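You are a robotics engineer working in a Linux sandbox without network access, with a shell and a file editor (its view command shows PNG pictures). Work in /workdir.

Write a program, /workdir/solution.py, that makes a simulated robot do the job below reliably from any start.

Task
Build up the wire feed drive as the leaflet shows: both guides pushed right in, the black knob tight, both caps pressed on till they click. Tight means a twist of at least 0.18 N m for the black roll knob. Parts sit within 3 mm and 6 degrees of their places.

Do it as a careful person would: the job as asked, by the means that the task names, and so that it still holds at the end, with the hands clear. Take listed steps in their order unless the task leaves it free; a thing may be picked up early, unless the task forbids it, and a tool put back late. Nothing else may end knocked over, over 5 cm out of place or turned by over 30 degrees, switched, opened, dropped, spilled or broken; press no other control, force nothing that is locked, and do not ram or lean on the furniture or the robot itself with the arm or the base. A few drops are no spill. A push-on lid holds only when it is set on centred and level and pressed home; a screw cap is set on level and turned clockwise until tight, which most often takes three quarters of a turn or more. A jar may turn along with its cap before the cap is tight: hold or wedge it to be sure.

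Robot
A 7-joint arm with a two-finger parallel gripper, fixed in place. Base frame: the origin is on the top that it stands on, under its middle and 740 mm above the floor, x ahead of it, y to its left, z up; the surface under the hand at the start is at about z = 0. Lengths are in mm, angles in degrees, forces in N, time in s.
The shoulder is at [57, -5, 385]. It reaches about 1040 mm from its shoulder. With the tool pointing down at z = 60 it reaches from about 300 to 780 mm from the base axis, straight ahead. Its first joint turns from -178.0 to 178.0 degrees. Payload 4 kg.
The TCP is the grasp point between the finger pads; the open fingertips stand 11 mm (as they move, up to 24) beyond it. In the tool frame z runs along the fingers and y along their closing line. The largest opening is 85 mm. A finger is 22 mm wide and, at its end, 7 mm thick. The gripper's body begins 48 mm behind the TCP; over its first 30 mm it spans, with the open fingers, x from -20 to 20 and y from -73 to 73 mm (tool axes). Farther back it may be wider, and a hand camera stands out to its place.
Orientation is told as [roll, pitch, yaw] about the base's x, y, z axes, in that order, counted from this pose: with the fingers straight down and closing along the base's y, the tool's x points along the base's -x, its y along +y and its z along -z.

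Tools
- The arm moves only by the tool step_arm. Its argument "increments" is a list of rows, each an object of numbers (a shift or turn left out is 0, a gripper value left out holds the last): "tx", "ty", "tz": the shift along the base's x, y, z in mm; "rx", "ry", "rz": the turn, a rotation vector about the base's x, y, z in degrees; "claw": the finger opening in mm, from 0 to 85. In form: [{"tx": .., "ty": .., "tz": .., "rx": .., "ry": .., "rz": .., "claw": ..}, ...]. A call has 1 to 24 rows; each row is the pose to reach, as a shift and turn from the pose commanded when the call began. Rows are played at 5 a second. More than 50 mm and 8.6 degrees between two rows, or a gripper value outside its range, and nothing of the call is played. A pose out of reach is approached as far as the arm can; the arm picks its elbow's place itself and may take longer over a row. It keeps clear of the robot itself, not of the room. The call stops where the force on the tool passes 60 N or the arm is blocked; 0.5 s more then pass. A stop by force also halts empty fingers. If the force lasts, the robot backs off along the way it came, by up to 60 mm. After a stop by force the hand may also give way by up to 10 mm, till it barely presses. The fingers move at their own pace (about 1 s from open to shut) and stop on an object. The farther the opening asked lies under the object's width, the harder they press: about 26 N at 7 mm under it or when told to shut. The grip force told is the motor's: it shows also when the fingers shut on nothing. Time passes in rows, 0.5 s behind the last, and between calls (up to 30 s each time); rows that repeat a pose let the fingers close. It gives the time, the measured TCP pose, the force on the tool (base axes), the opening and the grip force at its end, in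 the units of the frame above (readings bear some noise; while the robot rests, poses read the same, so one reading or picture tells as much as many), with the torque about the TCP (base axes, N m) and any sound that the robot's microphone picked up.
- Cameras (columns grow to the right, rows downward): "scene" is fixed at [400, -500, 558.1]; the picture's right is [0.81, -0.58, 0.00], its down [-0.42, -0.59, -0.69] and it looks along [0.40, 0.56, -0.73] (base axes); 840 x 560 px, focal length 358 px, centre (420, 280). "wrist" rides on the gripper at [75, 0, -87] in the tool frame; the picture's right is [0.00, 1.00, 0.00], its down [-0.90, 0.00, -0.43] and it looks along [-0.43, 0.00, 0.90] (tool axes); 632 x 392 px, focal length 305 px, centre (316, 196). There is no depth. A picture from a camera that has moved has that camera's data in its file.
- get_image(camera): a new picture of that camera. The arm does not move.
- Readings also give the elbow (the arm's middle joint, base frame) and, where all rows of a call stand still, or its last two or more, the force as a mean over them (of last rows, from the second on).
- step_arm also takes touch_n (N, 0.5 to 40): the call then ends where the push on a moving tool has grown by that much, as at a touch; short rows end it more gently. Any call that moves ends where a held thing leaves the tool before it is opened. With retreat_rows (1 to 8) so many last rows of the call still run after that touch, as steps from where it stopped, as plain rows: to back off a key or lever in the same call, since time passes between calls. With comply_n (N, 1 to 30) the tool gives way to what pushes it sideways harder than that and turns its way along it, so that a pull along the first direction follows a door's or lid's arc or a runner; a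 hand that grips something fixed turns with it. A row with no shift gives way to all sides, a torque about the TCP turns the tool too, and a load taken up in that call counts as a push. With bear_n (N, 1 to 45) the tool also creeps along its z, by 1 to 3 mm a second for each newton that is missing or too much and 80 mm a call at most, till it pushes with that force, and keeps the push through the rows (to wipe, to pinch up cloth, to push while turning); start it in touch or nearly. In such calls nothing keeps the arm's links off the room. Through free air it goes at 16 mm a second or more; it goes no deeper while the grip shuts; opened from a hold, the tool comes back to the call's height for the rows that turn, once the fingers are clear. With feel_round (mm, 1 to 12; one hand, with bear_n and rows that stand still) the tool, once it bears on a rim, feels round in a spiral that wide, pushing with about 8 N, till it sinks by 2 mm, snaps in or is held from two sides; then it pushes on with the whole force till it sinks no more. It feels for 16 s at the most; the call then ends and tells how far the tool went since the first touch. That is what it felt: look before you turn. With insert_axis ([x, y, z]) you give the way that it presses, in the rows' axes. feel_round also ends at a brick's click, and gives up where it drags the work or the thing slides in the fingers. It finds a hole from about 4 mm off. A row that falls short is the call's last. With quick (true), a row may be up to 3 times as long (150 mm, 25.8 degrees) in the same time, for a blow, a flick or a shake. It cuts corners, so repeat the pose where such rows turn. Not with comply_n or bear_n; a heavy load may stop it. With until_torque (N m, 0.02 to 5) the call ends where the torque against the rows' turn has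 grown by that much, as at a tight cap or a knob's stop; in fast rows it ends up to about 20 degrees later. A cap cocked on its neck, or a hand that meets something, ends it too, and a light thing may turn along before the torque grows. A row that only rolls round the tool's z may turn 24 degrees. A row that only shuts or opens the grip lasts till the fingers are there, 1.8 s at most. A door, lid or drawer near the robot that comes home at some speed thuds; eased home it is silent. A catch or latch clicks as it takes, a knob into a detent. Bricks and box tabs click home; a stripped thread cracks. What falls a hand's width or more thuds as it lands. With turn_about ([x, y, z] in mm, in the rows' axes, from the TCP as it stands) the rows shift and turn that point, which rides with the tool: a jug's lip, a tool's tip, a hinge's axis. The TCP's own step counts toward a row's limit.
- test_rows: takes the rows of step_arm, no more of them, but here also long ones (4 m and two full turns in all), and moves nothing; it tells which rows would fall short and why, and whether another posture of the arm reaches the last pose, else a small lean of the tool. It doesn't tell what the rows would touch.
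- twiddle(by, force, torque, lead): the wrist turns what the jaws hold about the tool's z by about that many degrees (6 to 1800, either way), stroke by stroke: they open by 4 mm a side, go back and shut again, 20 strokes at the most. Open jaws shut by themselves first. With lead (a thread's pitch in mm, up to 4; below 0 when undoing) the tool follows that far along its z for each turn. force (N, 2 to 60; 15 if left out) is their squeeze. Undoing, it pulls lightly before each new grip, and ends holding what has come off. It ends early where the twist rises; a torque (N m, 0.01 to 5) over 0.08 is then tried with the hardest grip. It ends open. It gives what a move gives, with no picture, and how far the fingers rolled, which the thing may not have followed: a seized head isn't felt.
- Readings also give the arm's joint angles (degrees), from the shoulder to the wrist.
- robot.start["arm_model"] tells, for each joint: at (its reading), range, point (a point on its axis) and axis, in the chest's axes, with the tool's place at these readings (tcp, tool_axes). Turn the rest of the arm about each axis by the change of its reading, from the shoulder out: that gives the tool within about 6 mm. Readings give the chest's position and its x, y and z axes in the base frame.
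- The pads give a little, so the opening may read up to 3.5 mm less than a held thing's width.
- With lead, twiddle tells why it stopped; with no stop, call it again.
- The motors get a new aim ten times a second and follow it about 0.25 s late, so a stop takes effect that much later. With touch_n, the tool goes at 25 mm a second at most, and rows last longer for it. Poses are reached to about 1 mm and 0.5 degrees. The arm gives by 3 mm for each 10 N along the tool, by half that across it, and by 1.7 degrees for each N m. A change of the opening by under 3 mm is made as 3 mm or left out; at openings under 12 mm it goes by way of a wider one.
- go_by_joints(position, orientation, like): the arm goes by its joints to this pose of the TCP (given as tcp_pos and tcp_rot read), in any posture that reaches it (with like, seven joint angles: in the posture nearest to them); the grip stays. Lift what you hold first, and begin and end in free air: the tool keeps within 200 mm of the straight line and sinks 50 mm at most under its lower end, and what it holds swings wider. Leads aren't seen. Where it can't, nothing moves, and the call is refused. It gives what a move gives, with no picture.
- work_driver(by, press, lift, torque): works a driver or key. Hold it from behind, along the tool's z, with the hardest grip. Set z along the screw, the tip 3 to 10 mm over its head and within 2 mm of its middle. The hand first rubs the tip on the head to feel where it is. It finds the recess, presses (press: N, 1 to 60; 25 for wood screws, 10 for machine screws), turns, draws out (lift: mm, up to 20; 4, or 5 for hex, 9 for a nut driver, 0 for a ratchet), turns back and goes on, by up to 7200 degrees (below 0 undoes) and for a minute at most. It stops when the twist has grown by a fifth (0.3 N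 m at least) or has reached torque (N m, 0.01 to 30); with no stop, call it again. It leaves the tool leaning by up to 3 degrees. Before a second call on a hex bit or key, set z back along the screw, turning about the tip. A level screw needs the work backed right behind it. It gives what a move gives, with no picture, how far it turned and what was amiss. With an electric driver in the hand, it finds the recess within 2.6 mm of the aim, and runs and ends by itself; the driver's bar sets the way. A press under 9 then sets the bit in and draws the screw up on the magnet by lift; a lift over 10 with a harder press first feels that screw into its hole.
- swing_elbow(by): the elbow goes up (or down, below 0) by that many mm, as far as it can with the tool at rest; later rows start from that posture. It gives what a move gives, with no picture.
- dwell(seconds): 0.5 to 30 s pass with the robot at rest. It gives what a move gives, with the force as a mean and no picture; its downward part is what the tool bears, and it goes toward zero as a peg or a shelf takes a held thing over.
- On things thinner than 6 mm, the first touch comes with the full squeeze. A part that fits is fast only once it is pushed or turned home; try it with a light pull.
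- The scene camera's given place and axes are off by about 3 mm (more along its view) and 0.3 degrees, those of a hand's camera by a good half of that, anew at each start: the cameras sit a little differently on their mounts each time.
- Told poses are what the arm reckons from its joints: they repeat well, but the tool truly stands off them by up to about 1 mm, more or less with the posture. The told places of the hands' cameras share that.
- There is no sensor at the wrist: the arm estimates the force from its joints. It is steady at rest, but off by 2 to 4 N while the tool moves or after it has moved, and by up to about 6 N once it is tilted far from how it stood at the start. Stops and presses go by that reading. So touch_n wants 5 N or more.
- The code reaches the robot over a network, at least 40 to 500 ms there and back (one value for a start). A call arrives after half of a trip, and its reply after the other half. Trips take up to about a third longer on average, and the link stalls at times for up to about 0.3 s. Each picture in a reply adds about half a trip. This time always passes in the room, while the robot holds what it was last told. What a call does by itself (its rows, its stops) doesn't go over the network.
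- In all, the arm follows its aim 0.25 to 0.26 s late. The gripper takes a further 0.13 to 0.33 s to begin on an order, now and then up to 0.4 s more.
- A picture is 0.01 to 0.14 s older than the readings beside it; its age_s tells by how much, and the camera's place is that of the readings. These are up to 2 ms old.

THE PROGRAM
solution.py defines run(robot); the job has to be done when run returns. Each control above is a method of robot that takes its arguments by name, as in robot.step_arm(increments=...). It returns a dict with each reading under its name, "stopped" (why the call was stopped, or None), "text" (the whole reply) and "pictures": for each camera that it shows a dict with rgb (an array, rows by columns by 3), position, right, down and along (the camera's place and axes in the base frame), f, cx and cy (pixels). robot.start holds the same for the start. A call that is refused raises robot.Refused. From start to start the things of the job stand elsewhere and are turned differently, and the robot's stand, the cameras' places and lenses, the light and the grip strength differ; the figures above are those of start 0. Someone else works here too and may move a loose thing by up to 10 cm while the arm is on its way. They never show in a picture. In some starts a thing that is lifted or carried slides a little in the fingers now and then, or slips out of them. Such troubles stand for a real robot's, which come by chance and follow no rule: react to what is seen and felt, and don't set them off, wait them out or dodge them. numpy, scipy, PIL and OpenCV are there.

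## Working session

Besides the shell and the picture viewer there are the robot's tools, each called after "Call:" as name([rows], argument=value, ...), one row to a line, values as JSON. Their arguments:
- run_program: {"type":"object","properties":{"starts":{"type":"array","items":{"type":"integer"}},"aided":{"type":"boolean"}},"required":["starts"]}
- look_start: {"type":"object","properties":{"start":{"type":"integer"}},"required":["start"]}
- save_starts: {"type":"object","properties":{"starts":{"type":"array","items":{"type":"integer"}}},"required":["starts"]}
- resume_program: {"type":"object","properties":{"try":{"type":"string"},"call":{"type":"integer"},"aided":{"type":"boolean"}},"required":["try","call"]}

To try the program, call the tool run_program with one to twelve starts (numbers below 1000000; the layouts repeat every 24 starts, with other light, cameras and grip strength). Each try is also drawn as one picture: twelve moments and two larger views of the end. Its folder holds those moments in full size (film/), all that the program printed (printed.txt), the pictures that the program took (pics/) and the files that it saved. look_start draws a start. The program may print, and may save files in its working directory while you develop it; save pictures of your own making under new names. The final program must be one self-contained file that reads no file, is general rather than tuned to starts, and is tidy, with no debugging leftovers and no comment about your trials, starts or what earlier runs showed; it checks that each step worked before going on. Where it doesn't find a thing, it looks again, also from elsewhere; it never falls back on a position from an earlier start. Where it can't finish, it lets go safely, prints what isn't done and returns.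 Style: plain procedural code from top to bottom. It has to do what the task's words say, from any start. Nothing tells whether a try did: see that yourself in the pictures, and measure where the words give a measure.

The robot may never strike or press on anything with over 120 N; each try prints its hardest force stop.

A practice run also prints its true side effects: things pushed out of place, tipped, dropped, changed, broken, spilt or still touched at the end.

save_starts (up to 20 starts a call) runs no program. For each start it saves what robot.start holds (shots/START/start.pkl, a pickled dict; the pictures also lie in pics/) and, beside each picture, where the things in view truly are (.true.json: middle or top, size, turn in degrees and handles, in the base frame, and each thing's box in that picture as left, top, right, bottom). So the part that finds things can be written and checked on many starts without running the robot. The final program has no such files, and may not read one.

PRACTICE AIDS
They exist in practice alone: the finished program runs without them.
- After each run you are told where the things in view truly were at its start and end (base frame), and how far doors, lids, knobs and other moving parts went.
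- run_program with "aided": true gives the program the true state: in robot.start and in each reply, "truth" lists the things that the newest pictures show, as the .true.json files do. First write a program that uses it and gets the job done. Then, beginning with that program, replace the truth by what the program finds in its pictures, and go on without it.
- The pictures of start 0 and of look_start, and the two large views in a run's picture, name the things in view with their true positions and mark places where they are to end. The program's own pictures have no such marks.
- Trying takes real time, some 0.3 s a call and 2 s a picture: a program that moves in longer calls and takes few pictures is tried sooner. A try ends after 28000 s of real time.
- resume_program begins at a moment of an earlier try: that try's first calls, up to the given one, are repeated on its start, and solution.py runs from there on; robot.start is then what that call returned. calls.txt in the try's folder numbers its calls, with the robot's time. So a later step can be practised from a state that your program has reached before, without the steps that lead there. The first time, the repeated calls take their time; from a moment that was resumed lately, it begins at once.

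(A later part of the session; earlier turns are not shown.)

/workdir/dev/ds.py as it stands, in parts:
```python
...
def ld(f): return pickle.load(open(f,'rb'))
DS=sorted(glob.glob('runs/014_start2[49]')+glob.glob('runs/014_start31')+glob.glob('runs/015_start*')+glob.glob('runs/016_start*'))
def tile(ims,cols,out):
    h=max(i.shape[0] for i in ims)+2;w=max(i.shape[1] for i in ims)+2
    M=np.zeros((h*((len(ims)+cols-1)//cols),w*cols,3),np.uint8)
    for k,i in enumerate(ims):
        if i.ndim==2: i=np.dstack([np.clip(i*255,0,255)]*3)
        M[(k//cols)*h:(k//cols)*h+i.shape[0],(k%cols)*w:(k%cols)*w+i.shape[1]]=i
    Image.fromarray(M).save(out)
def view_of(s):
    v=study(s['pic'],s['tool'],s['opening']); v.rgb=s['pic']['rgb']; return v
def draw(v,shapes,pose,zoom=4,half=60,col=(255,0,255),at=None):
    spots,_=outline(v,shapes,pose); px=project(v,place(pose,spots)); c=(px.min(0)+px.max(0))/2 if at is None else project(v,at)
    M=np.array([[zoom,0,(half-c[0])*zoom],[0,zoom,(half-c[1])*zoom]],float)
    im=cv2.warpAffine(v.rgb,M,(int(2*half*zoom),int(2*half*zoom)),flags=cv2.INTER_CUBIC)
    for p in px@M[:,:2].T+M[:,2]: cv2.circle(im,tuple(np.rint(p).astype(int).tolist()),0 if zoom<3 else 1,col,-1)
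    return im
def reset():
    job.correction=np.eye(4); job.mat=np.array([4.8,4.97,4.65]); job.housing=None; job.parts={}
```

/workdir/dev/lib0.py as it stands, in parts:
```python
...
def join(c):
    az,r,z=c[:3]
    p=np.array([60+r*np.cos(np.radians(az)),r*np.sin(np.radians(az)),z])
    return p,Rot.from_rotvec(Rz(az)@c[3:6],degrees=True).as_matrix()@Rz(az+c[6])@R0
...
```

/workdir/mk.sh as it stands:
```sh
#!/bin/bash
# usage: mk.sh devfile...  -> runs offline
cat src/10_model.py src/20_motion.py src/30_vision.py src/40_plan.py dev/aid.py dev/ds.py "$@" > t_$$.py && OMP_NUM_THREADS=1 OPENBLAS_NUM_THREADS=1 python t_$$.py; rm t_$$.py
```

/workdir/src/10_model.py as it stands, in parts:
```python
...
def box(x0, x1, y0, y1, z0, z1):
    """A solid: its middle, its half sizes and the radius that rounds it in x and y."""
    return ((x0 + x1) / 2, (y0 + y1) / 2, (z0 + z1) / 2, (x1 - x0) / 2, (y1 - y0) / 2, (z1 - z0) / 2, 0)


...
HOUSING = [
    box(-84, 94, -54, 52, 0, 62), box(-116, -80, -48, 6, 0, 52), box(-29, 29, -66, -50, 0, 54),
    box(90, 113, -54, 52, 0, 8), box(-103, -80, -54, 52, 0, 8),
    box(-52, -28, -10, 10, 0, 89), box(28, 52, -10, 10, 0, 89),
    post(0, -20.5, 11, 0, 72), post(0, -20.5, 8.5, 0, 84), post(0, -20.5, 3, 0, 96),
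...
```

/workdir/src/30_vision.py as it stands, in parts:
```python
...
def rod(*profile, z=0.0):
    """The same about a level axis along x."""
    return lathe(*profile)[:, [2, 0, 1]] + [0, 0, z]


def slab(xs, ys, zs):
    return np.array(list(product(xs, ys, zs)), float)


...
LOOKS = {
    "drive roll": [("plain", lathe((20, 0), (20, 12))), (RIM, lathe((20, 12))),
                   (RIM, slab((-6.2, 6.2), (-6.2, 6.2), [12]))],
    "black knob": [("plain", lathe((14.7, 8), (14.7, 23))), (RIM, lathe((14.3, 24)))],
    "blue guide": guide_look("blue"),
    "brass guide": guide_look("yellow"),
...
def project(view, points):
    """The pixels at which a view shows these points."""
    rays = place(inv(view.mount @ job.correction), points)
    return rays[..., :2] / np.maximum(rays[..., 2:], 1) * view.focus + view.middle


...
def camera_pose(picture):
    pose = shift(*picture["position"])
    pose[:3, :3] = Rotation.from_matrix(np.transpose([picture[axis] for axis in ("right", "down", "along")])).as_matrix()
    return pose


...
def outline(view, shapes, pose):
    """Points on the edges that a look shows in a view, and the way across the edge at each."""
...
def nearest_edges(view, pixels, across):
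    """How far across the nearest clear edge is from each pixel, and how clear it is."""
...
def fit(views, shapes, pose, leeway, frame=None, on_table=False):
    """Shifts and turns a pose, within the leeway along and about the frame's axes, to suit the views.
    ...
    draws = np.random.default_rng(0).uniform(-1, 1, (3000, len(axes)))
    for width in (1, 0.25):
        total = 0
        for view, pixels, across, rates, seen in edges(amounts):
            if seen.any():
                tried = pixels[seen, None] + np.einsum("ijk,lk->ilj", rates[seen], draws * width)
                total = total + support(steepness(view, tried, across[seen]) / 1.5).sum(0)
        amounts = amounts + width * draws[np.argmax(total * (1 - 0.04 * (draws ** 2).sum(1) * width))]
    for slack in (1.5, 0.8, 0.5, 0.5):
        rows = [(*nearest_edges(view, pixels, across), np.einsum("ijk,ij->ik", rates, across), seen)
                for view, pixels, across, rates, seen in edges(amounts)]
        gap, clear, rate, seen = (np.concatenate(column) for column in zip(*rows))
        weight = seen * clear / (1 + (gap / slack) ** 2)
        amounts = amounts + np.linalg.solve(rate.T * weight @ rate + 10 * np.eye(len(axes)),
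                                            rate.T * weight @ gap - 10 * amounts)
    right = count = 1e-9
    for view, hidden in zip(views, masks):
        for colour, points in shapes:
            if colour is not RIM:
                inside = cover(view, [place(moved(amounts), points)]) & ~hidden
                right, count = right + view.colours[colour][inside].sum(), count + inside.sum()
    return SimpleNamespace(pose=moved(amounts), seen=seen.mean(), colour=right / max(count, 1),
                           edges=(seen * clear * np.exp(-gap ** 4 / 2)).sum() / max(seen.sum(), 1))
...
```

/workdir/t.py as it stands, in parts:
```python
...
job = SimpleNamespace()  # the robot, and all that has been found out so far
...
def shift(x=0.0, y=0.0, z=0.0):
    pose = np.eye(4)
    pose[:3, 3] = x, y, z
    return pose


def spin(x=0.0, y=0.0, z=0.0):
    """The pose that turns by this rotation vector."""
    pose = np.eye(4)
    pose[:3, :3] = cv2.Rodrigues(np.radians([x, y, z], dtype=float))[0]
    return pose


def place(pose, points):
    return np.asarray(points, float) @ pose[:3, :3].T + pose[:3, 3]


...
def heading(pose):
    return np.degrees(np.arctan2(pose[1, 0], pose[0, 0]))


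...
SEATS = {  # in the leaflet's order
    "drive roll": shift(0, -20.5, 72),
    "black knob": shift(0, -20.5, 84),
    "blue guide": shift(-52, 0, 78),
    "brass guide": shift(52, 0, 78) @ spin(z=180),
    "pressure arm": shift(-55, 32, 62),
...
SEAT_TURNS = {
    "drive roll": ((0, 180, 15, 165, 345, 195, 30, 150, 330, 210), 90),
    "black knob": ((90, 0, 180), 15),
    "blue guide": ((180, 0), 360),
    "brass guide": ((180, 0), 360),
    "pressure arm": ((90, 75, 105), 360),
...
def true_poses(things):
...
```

View /workdir/v/a.png

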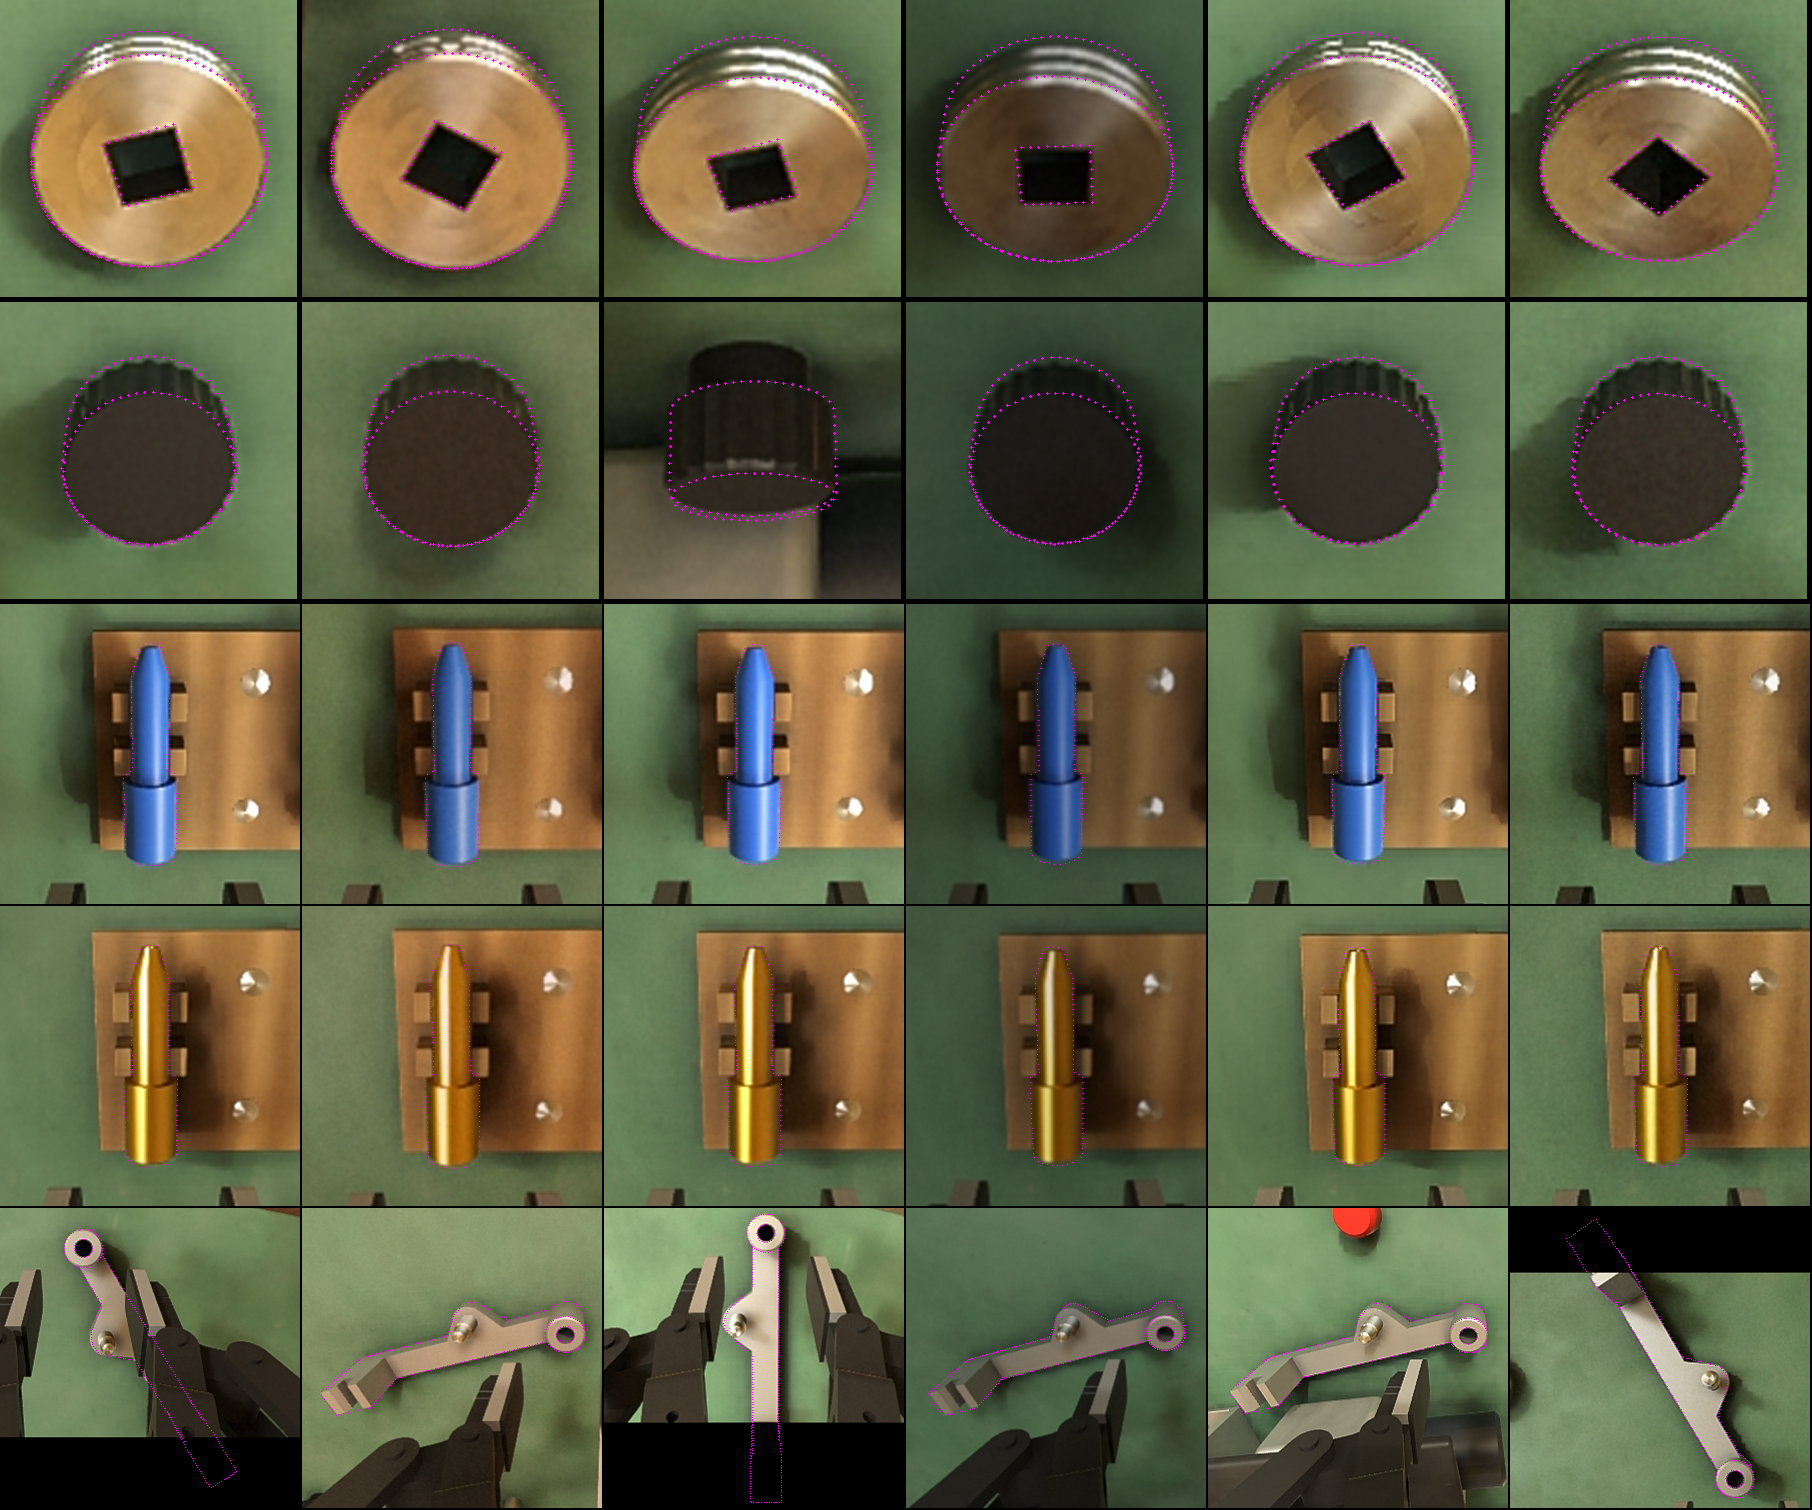

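View /workdir/v/b.png

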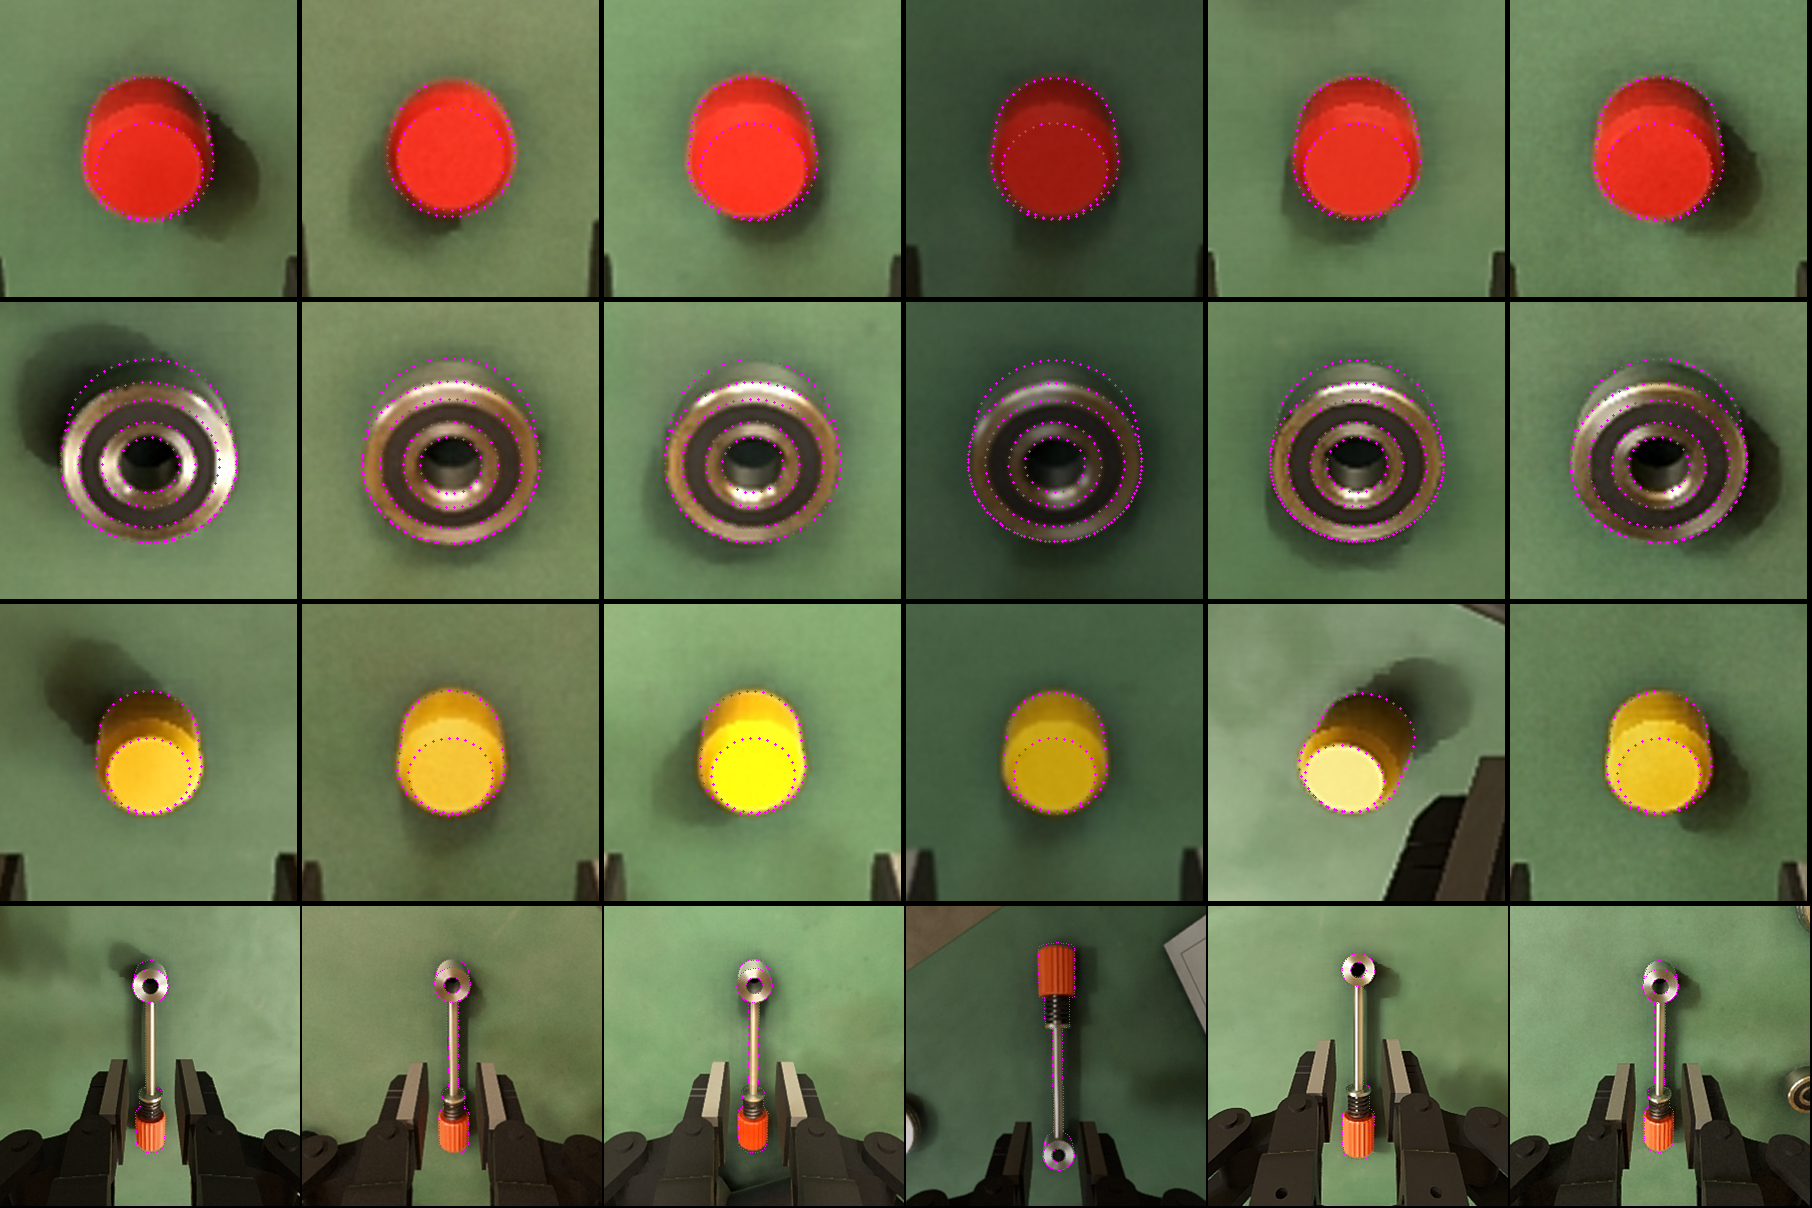

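```bash
cd /workdir && python - <<'EOF'
s=open('src/30_vision.py').read()
s=s.replace('''rate.T * weight @ rate + 10 * np.eye(len(axes)),
                                            rate.T * weight @ gap - 10 * amounts)''','''rate.T * weight @ rate + np.eye(len(axes)), rate.T * weight @ gap - amounts)''')
s=s.replace("for slack in (1.5, 0.8, 0.5, 0.5):","for slack in (1.5, 1.0, 0.6, 0.5, 0.5):")
open('src/30_vision.py','w').write(s)
EOF
cat > dev/t6.py <<'EOF'
CAL=ld('v/cal.pkl')
G=[slab((-82,92),(-52,50),(56,62)), rod((22,-113),(22,-25),z=28)+[0,-20.5,0], slab((-27,27),(-64,20),(4,52)), slab((92,111),(-50,50),(0,3)), slab((-101,-82),(-50,50),(0,3))]
sel=[]
for d in DS:
    for f in sorted(glob.glob(d+'/[hs]*.pkl')):
        reset(); job.correction,job.housing=CAL[d]; s=ld(f); 
        C=camera_pose(s['pic']); c=place(inv(job.housing),C[:3,3])
        v=types.SimpleNamespace(mount=C,focus=s['pic']['f'],middle=np.array([315.5,195.5]))
        for tag,p in (('motor',[-105,-20,25]),('gear',[0,-60,25]),('right',[100,0,10]),('back',[0,50,25])):
            u=project(v,place(job.housing,p)); dd=c-p; el=np.degrees(np.arctan2(dd[2],norm(dd[:2]))); az=np.degrees(np.arctan2(dd[1],dd[0]))
            ok={'motor':c[0]<-110,'gear':c[1]<-80,'right':c[0]>110,'back':c[1]>70}[tag]
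            if 50<u[0]<580 and 30<u[1]<215 and ok and place(inv(C),place(job.housing,p))[2]>0: sel.append((tag,norm(dd),el,az,f))
ims=[]
for tag,p in (('motor',[-105,-20,25]),('gear',[0,-60,25]),('right',[100,0,10])):
    L=sorted([x for x in sel if x[0]==tag],key=lambda x:x[1]+2*x[2])[:4]
    for x in L:
        print(tag,np.round(x[1:4]),x[4]); reset(); job.correction,job.housing=CAL[os.path.dirname(x[4])]; v=view_of(ld(x[4])); v.rgb=(255*(v.rgb/255)**.7).astype(np.uint8)
        ims.append(draw(v,[(None,g) for g in G],job.housing,zoom=2,half=115,at=place(job.housing,p)))
tile(ims,4,'v/a.png')
for n in ('pressure arm','tensioner','drive roll','pressure roller'):
  k=list(SEATS).index(n); o=[]
  for d in DS:
    f=d+'/hover%d.pkl'%k
    reset(); job.correction,job.housing=CAL[d]; s=ld(f); v=view_of(s); P=true_poses(s['truth']).get(n)
    g=fit([v],LOOKS[n],P@shift(2,-2)@spin(z=3),(6,6,4,0,0,8),on_table=True); o.append((g.pose[2,3],heading(inv(P)@g.pose)))
  print(n,np.round(o,1).T)
EOF
./mk.sh dev/t6.py
```

```text
motor [181.  54.  97.] runs/015_start32/hover8.pkl
motor [ 337.   64. -117.] runs/015_start38/survey0.pkl
motor [ 338.   64. -117.] runs/014_start31/survey0.pkl
motor [ 338.   64. -117.] runs/015_start37/survey0.pkl
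gear [ 192.   15. -105.] runs/014_start31/hover1.pkl
gear [199.  46. -90.] runs/015_start27/hover5.pkl
gear [347.  62. -34.] runs/015_start25/survey1.pkl
gear [347.  61. -33.] runs/014_start31/survey1.pkl
right [356.  64. -75.] runs/014_start31/survey1.pkl
right [355.  64. -75.] runs/015_start37/survey1.pkl
right [356.  64. -76.] runs/015_start25/survey1.pkl
right [356.  64. -75.] runs/015_start30/survey1.pkl
pressure arm [[-1.6 -0.2  0.6 -1.2 -0.1 -1.1 -0.8 -0.9 -0.7 -0.4 -0.9]
 [ 1.1 -0.  -0.2  1.  -0.2  0.1 -0.3  0.1  0.   0.2  0.5]]
tensioner [[-1.4 -1.4 -2.1 -1.8 -1.4 -2.2 -2.6 -2.5 -1.4 -0.9 -1.7]
 [ 0.3  0.3  0.2  0.7  0.  -0.4 -0.4 -0.4  0.   0.4  0.1]]
drive roll [[-4.2 -2.3 -4.1 -5.4 -2.8 -4.  -5.3 -4.3 -4.7 -4.3 -0.7]
 [-0.6  0.4  0.4 -0.5  0.4  0.4 -0.3  0.1 -0.2 -0.1 -0.3]]
pressure roller [[-2.  -1.9 -2.9 -2.4 -3.  -1.7 -2.  -1.5 -1.3 -1.8 -1.5]
 [ 1.4  4.6  1.6  8.2  2.7  1.7  2.7  1.7  2.9  2.3  4.9]]
```

View /workdir/v/a.png

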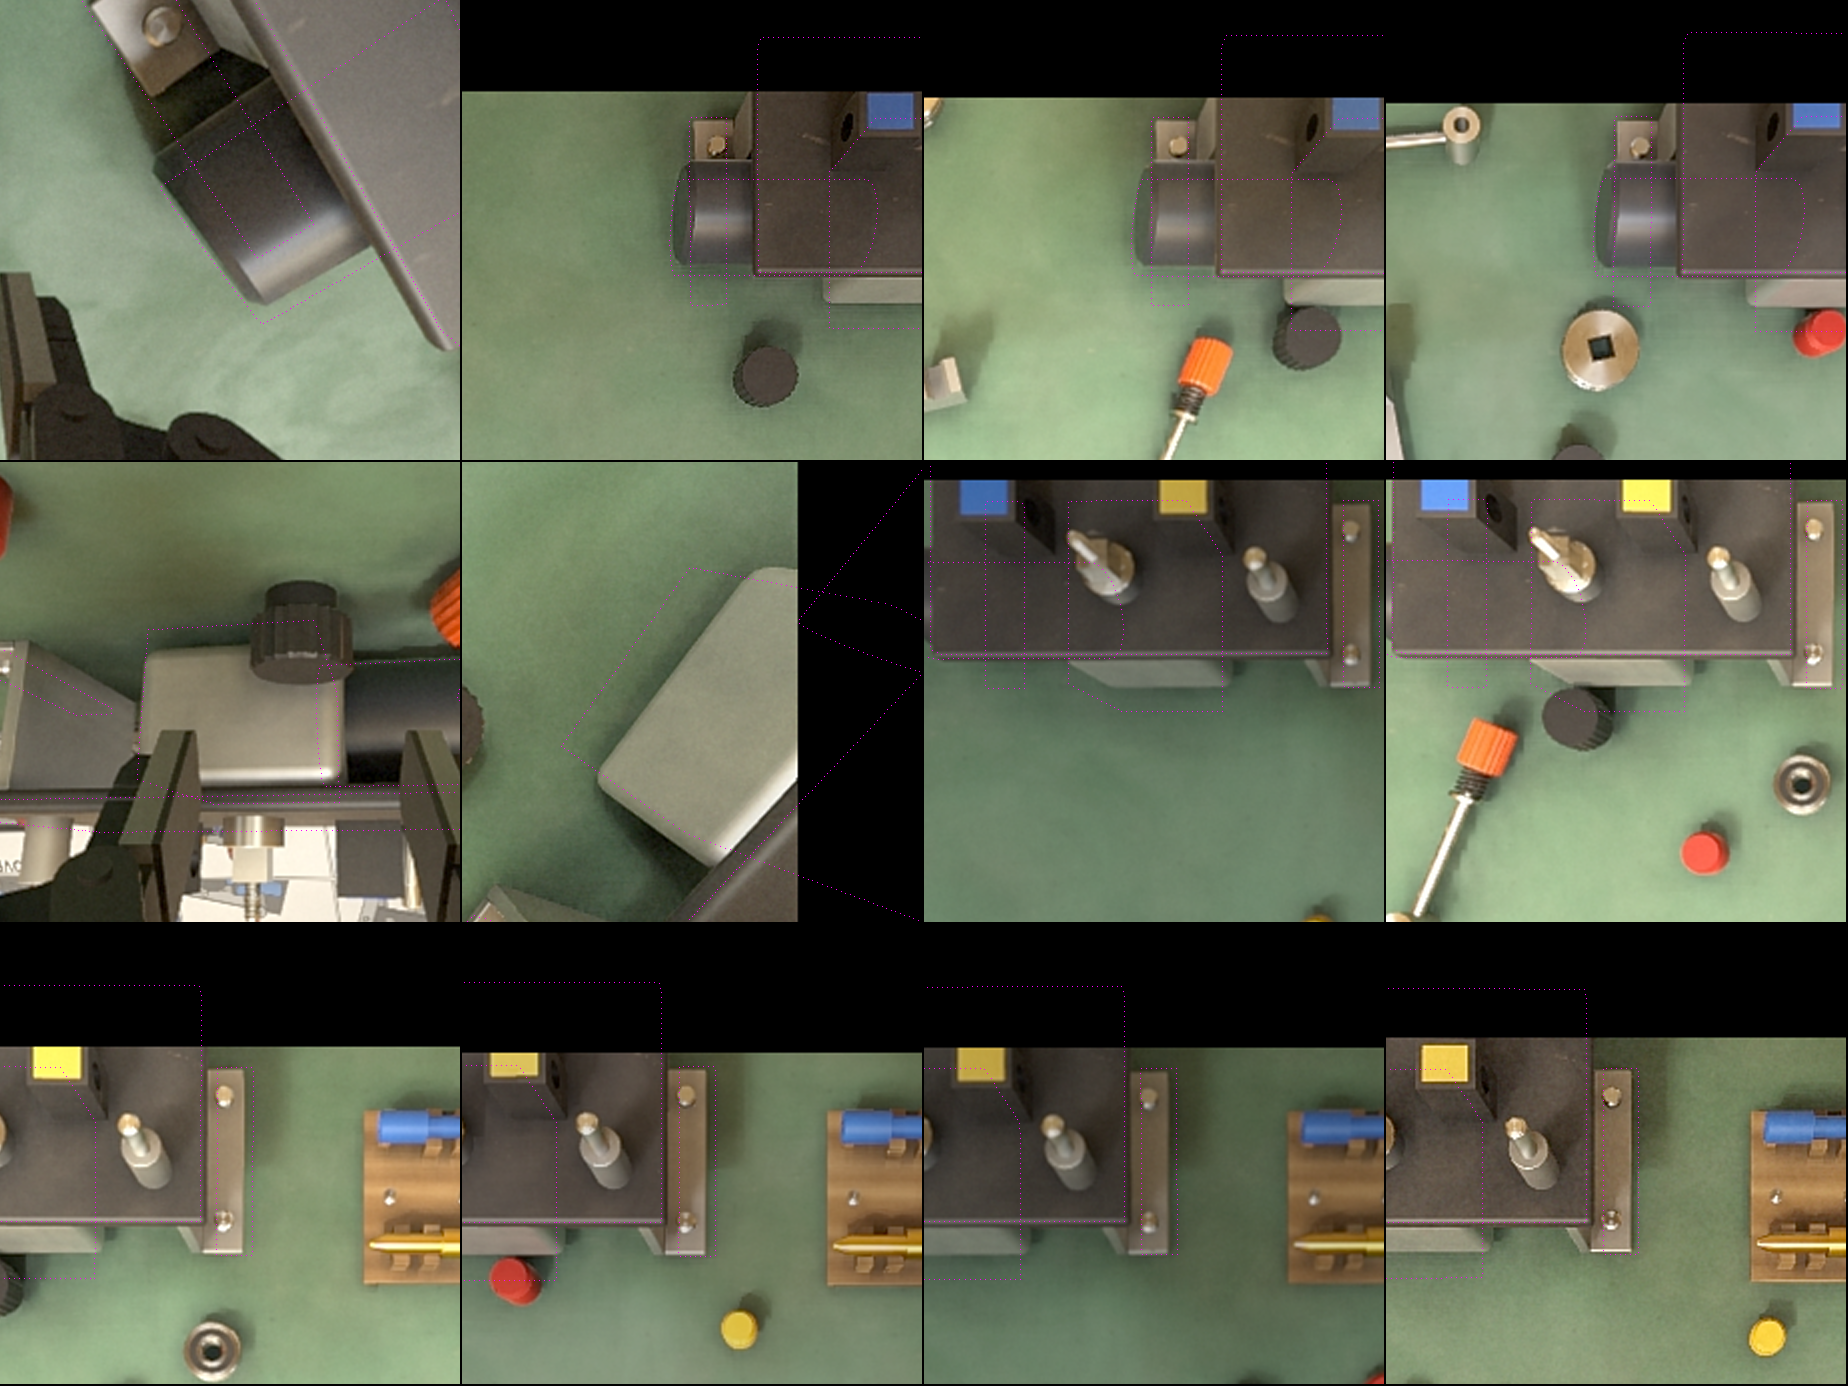

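```bash
cd /workdir && python - <<'EOF'
s=open('src/10_model.py').read()
s=s.replace('''    box(-84, 94, -54, 52, 0, 62), box(-116, -80, -48, 6, 0, 52), box(-29, 29, -66, -50, 0, 54),
    box(90, 113, -54, 52, 0, 8), box(-103, -80, -54, 52, 0, 8),
''','''    box(-82, 92, -52, 50, 54, 62), box(-30, 30, -51, 10, 0, 54), box(-113, -30, -45, 4, 0, 54),
    box(82, 92, -51, 49, 0, 54), box(90, 108, -51, 49, 0, 7), box(-82, -72, 0, 49, 0, 54), box(-102, -80, 10, 49, 0, 7),
''')
open('src/10_model.py','w').write(s)
EOF
cat > dev/t7.py <<'EOF'
CAL=ld('v/cal.pkl')
res={}; Z={}
for d in DS:
    reset(); job.correction,job.housing=CAL[d]
    S=[ld(f) for f in sorted(glob.glob(d+'/[sc]*.pkl'))]; V=[view_of(s) for s in S]
    for k,n in enumerate(SEATS):
        s=ld(d+'/hover%d.pkl'%k); v=view_of(s); P=true_poses(s['truth']).get(n); rnd=SEAT_TURNS[n][1]==15
        g=fit([v],LOOKS[n],P,(6,6,0,0,0,0 if rnd else 8),on_table='guide' not in n)
        if g.seen<.9: continue
        views=[w for w,t in zip(V,S) if n in true_poses(t['truth']) and norm(true_poses(t['truth'])[n][:3,3]-P[:3,3])<2]
        views=[w for w in views if fit([w],LOOKS[n],g.pose,(.1,0,0,0,0,0),on_table='guide' not in n).seen>.95]
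        dirs=np.array([(w.mount[:2,3]-P[:2,3])/(w.mount[2,3]-P[2,3]) for w in views+[v]])
        if len(views) and np.ptp(dirs,axis=0).max()>.6:
            h=fit(views+[v],LOOKS[n],g.pose,(2,2,3,0,0,0 if rnd else 2),on_table='guide' not in n); Z.setdefault(n,[]).append((d[-2:],h.pose[2,3]))
        for j,sh in enumerate(LOOKS[n]):
            spots,ac=outline(v,[sh],g.pose); allsp,_=outline(v,LOOKS[n],g.pose)
            keep=np.array([norm(allsp-p,axis=1).min()<1e-6 for p in spots]); spots,ac=spots[keep],ac[keep]
            px=project(v,place(g.pose,spots)); gap,cl=nearest_edges(v,px,ac); mm=place(inv(v.mount),place(g.pose,spots))[:,2]/v.focus
            for tag,m in (('up',ac[:,1]<-.7),('dn',ac[:,1]>.7),('side',abs(ac[:,1])<.7)):
                res.setdefault((n,j,tag),[]).extend(zip((gap*mm)[m],cl[m]))
for n in SEATS:
    print(n,'Z',' '.join('%s:%.1f'%z for z in Z.get(n,[])),'med %.2f'%np.median([z[1] for z in Z.get(n,[(0,0)])]))
    for j,sh in enumerate(LOOKS[n]):
        o=''
        for tag in ('up','dn','side'):
            r=np.array(res[n,j,tag]).reshape(-1,2); ok=r[:,1]>.5
            o+=f' {tag} {np.median(r[ok,0]) if ok.any() else 0:+.2f} (iqr {np.ptp(np.percentile(r[ok,0],[25,75])) if ok.any() else 0:.2f} clear {ok.mean() if len(r) else 0:.2f})'
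        print('   ',j,sh[0],o)
EOF
./mk.sh dev/t7.py
```

```text
drive roll Z 24:-1.0 29:-1.9 31:-2.0 25:-1.8 27:-1.1 30:-1.9 32:-2.6 34:-1.8 37:-1.2 38:-1.2 med -1.79
    0 plain  up -0.69 (iqr 0.30 clear 0.84) dn -0.24 (iqr 0.24 clear 0.97) side -0.37 (iqr 0.51 clear 0.93)
    1 None  up -0.08 (iqr 0.40 clear 0.97) dn -0.24 (iqr 0.24 clear 0.96) side -0.23 (iqr 0.50 clear 1.00)
    2 None  up -0.53 (iqr 0.24 clear 1.00) dn -0.01 (iqr 0.16 clear 1.00) side -0.23 (iqr 0.40 clear 0.99)
black knob Z 24:-1.0 29:-0.6 25:-2.4 26:-1.9 27:-1.3 32:-1.7 34:-1.1 37:-1.1 38:-0.2 med -1.14
    0 plain  up -0.85 (iqr 0.31 clear 1.00) dn -0.08 (iqr 0.16 clear 0.91) side -0.22 (iqr 0.39 clear 0.95)
    1 None  up -0.35 (iqr 0.88 clear 0.48) dn -0.19 (iqr 0.15 clear 0.90) side +0.05 (iqr 0.61 clear 0.87)
blue guide Z 24:17.5 29:17.3 31:17.3 25:18.5 26:17.0 27:17.1 30:17.0 32:15.9 34:19.1 37:17.2 38:17.3 med 17.27
    0 blue  up -0.52 (iqr 0.39 clear 1.00) dn -0.77 (iqr 0.31 clear 1.00) side -0.03 (iqr 0.40 clear 1.00)
    1 blue  up -0.63 (iqr 0.31 clear 1.00) dn +0.00 (iqr 0.00 clear 0.00) side +0.08 (iqr 0.33 clear 0.99)
brass guide Z 24:15.8 29:15.4 31:15.2 25:15.9 26:15.3 27:14.6 30:15.5 32:13.8 34:16.5 37:16.0 38:15.4 med 15.38
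    0 yellow  up -0.22 (iqr 0.25 clear 0.95) dn -1.12 (iqr 0.41 clear 0.96) side -0.23 (iqr 0.36 clear 0.99)
    1 yellow  up -0.73 (iqr 0.61 clear 0.93) dn +0.00 (iqr 0.00 clear 0.00) side -0.01 (iqr 0.64 clear 0.89)
pressure arm Z 25:-0.5 26:-0.7 32:-1.0 34:-1.2 38:-0.7 med -0.75
    0 plain  up +0.09 (iqr 0.23 clear 0.81) dn +0.14 (iqr 0.17 clear 1.00) side +0.00 (iqr 0.00 clear 0.00)
    1 plain  up -0.41 (iqr 0.30 clear 0.66) dn -0.55 (iqr 0.33 clear 1.00) side -0.54 (iqr 0.37 clear 0.83)
    2 plain  up +0.35 (iqr 1.25 clear 0.78) dn -0.05 (iqr 1.06 clear 0.68) side +0.18 (iqr 1.07 clear 0.83)
    3 plain  up +0.06 (iqr 0.24 clear 0.81) dn -0.17 (iqr 0.43 clear 0.78) side -0.33 (iqr 0.95 clear 0.93)
    4 None  up +0.13 (iqr 0.44 clear 1.00) dn -0.55 (iqr 0.36 clear 1.00) side -0.50 (iqr 0.57 clear 0.95)
    5 None  up -0.66 (iqr 0.36 clear 1.00) dn -0.01 (iqr 0.29 clear 1.00) side -0.41 (iqr 0.56 clear 1.00)
red cap Z 24:-0.9 29:-1.0 31:-1.2 25:-1.8 26:-1.0 27:-1.1 30:-0.8 34:-0.3 38:-0.2 med -0.97
    0 red  up -0.13 (iqr 0.15 clear 0.95) dn -0.29 (iqr 0.25 clear 1.00) side -0.24 (iqr 0.23 clear 0.99)
    1 None  up +0.07 (iqr 0.10 clear 0.48) dn +0.14 (iqr 0.28 clear 0.94) side +0.14 (iqr 0.67 clear 0.83)
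pressure roller Z 24:-1.2 29:-1.2 31:-2.3 25:-2.7 26:-3.2 27:-1.5 30:-4.3 37:-2.6 38:-0.8 med -2.31
    0 plain  up -0.47 (iqr 0.21 clear 0.66) dn -0.12 (iqr 0.27 clear 0.99) side -0.25 (iqr 0.28 clear 0.93)
    1 None  up +0.04 (iqr 0.20 clear 1.00) dn -0.38 (iqr 0.13 clear 1.00) side +0.01 (iqr 0.46 clear 1.00)
    2 None  up -0.10 (iqr 0.17 clear 1.00) dn +0.34 (iqr 0.17 clear 1.00) side +0.10 (iqr 0.20 clear 1.00)
    3 None  up -0.56 (iqr 0.20 clear 1.00) dn -0.10 (iqr 0.18 clear 1.00) side -0.28 (iqr 0.23 clear 1.00)
    4 None  up +0.09 (iqr 0.16 clear 1.00) dn -0.12 (iqr 0.27 clear 0.99) side -0.09 (iqr 0.32 clear 1.00)
yellow cap Z 24:-0.2 29:-0.0 31:-1.6 25:-0.9 27:-0.6 30:-1.1 32:0.2 34:-0.5 37:-1.1 38:-0.5 med -0.60
    0 yellow  up -0.03 (iqr 0.24 clear 1.00) dn -0.15 (iqr 0.17 clear 1.00) side +0.04 (iqr 0.28 clear 1.00)
    1 None  up +0.25 (iqr 0.42 clear 0.55) dn +0.29 (iqr 0.21 clear 1.00) side +0.25 (iqr 0.57 clear 0.82)
tensioner Z 24:-0.8 29:-0.7 31:-1.4 25:-1.5 26:-0.8 27:-2.5 30:-0.9 32:-1.9 34:-2.7 37:-0.4 38:-0.6 med -0.88
    0 red  up -0.86 (iqr 1.07 clear 0.92) dn -1.04 (iqr 0.66 clear 0.98) side +0.05 (iqr 0.97 clear 1.00)
    1 plain  up +0.83 (iqr 0.42 clear 0.91) dn +0.47 (iqr 1.04 clear 0.80) side -0.15 (iqr 1.20 clear 0.87)
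    2 plain  up -1.28 (iqr 0.12 clear 0.97) dn -0.40 (iqr 0.35 clear 1.00) side -0.44 (iqr 0.72 clear 1.00)
    3 plain  up +0.04 (iqr 0.17 clear 0.73) dn +0.11 (iqr 0.19 clear 0.91) side +0.10 (iqr 0.21 clear 0.97)
    4 None  up +0.06 (iqr 0.12 clear 0.81) dn +0.09 (iqr 0.26 clear 0.92) side +0.16 (iqr 0.18 clear 0.96)
    5 None  up -0.30 (iqr 0.14 clear 1.00) dn -0.17 (iqr 0.26 clear 1.00) side -0.28 (iqr 0.25 clear 1.00)
```

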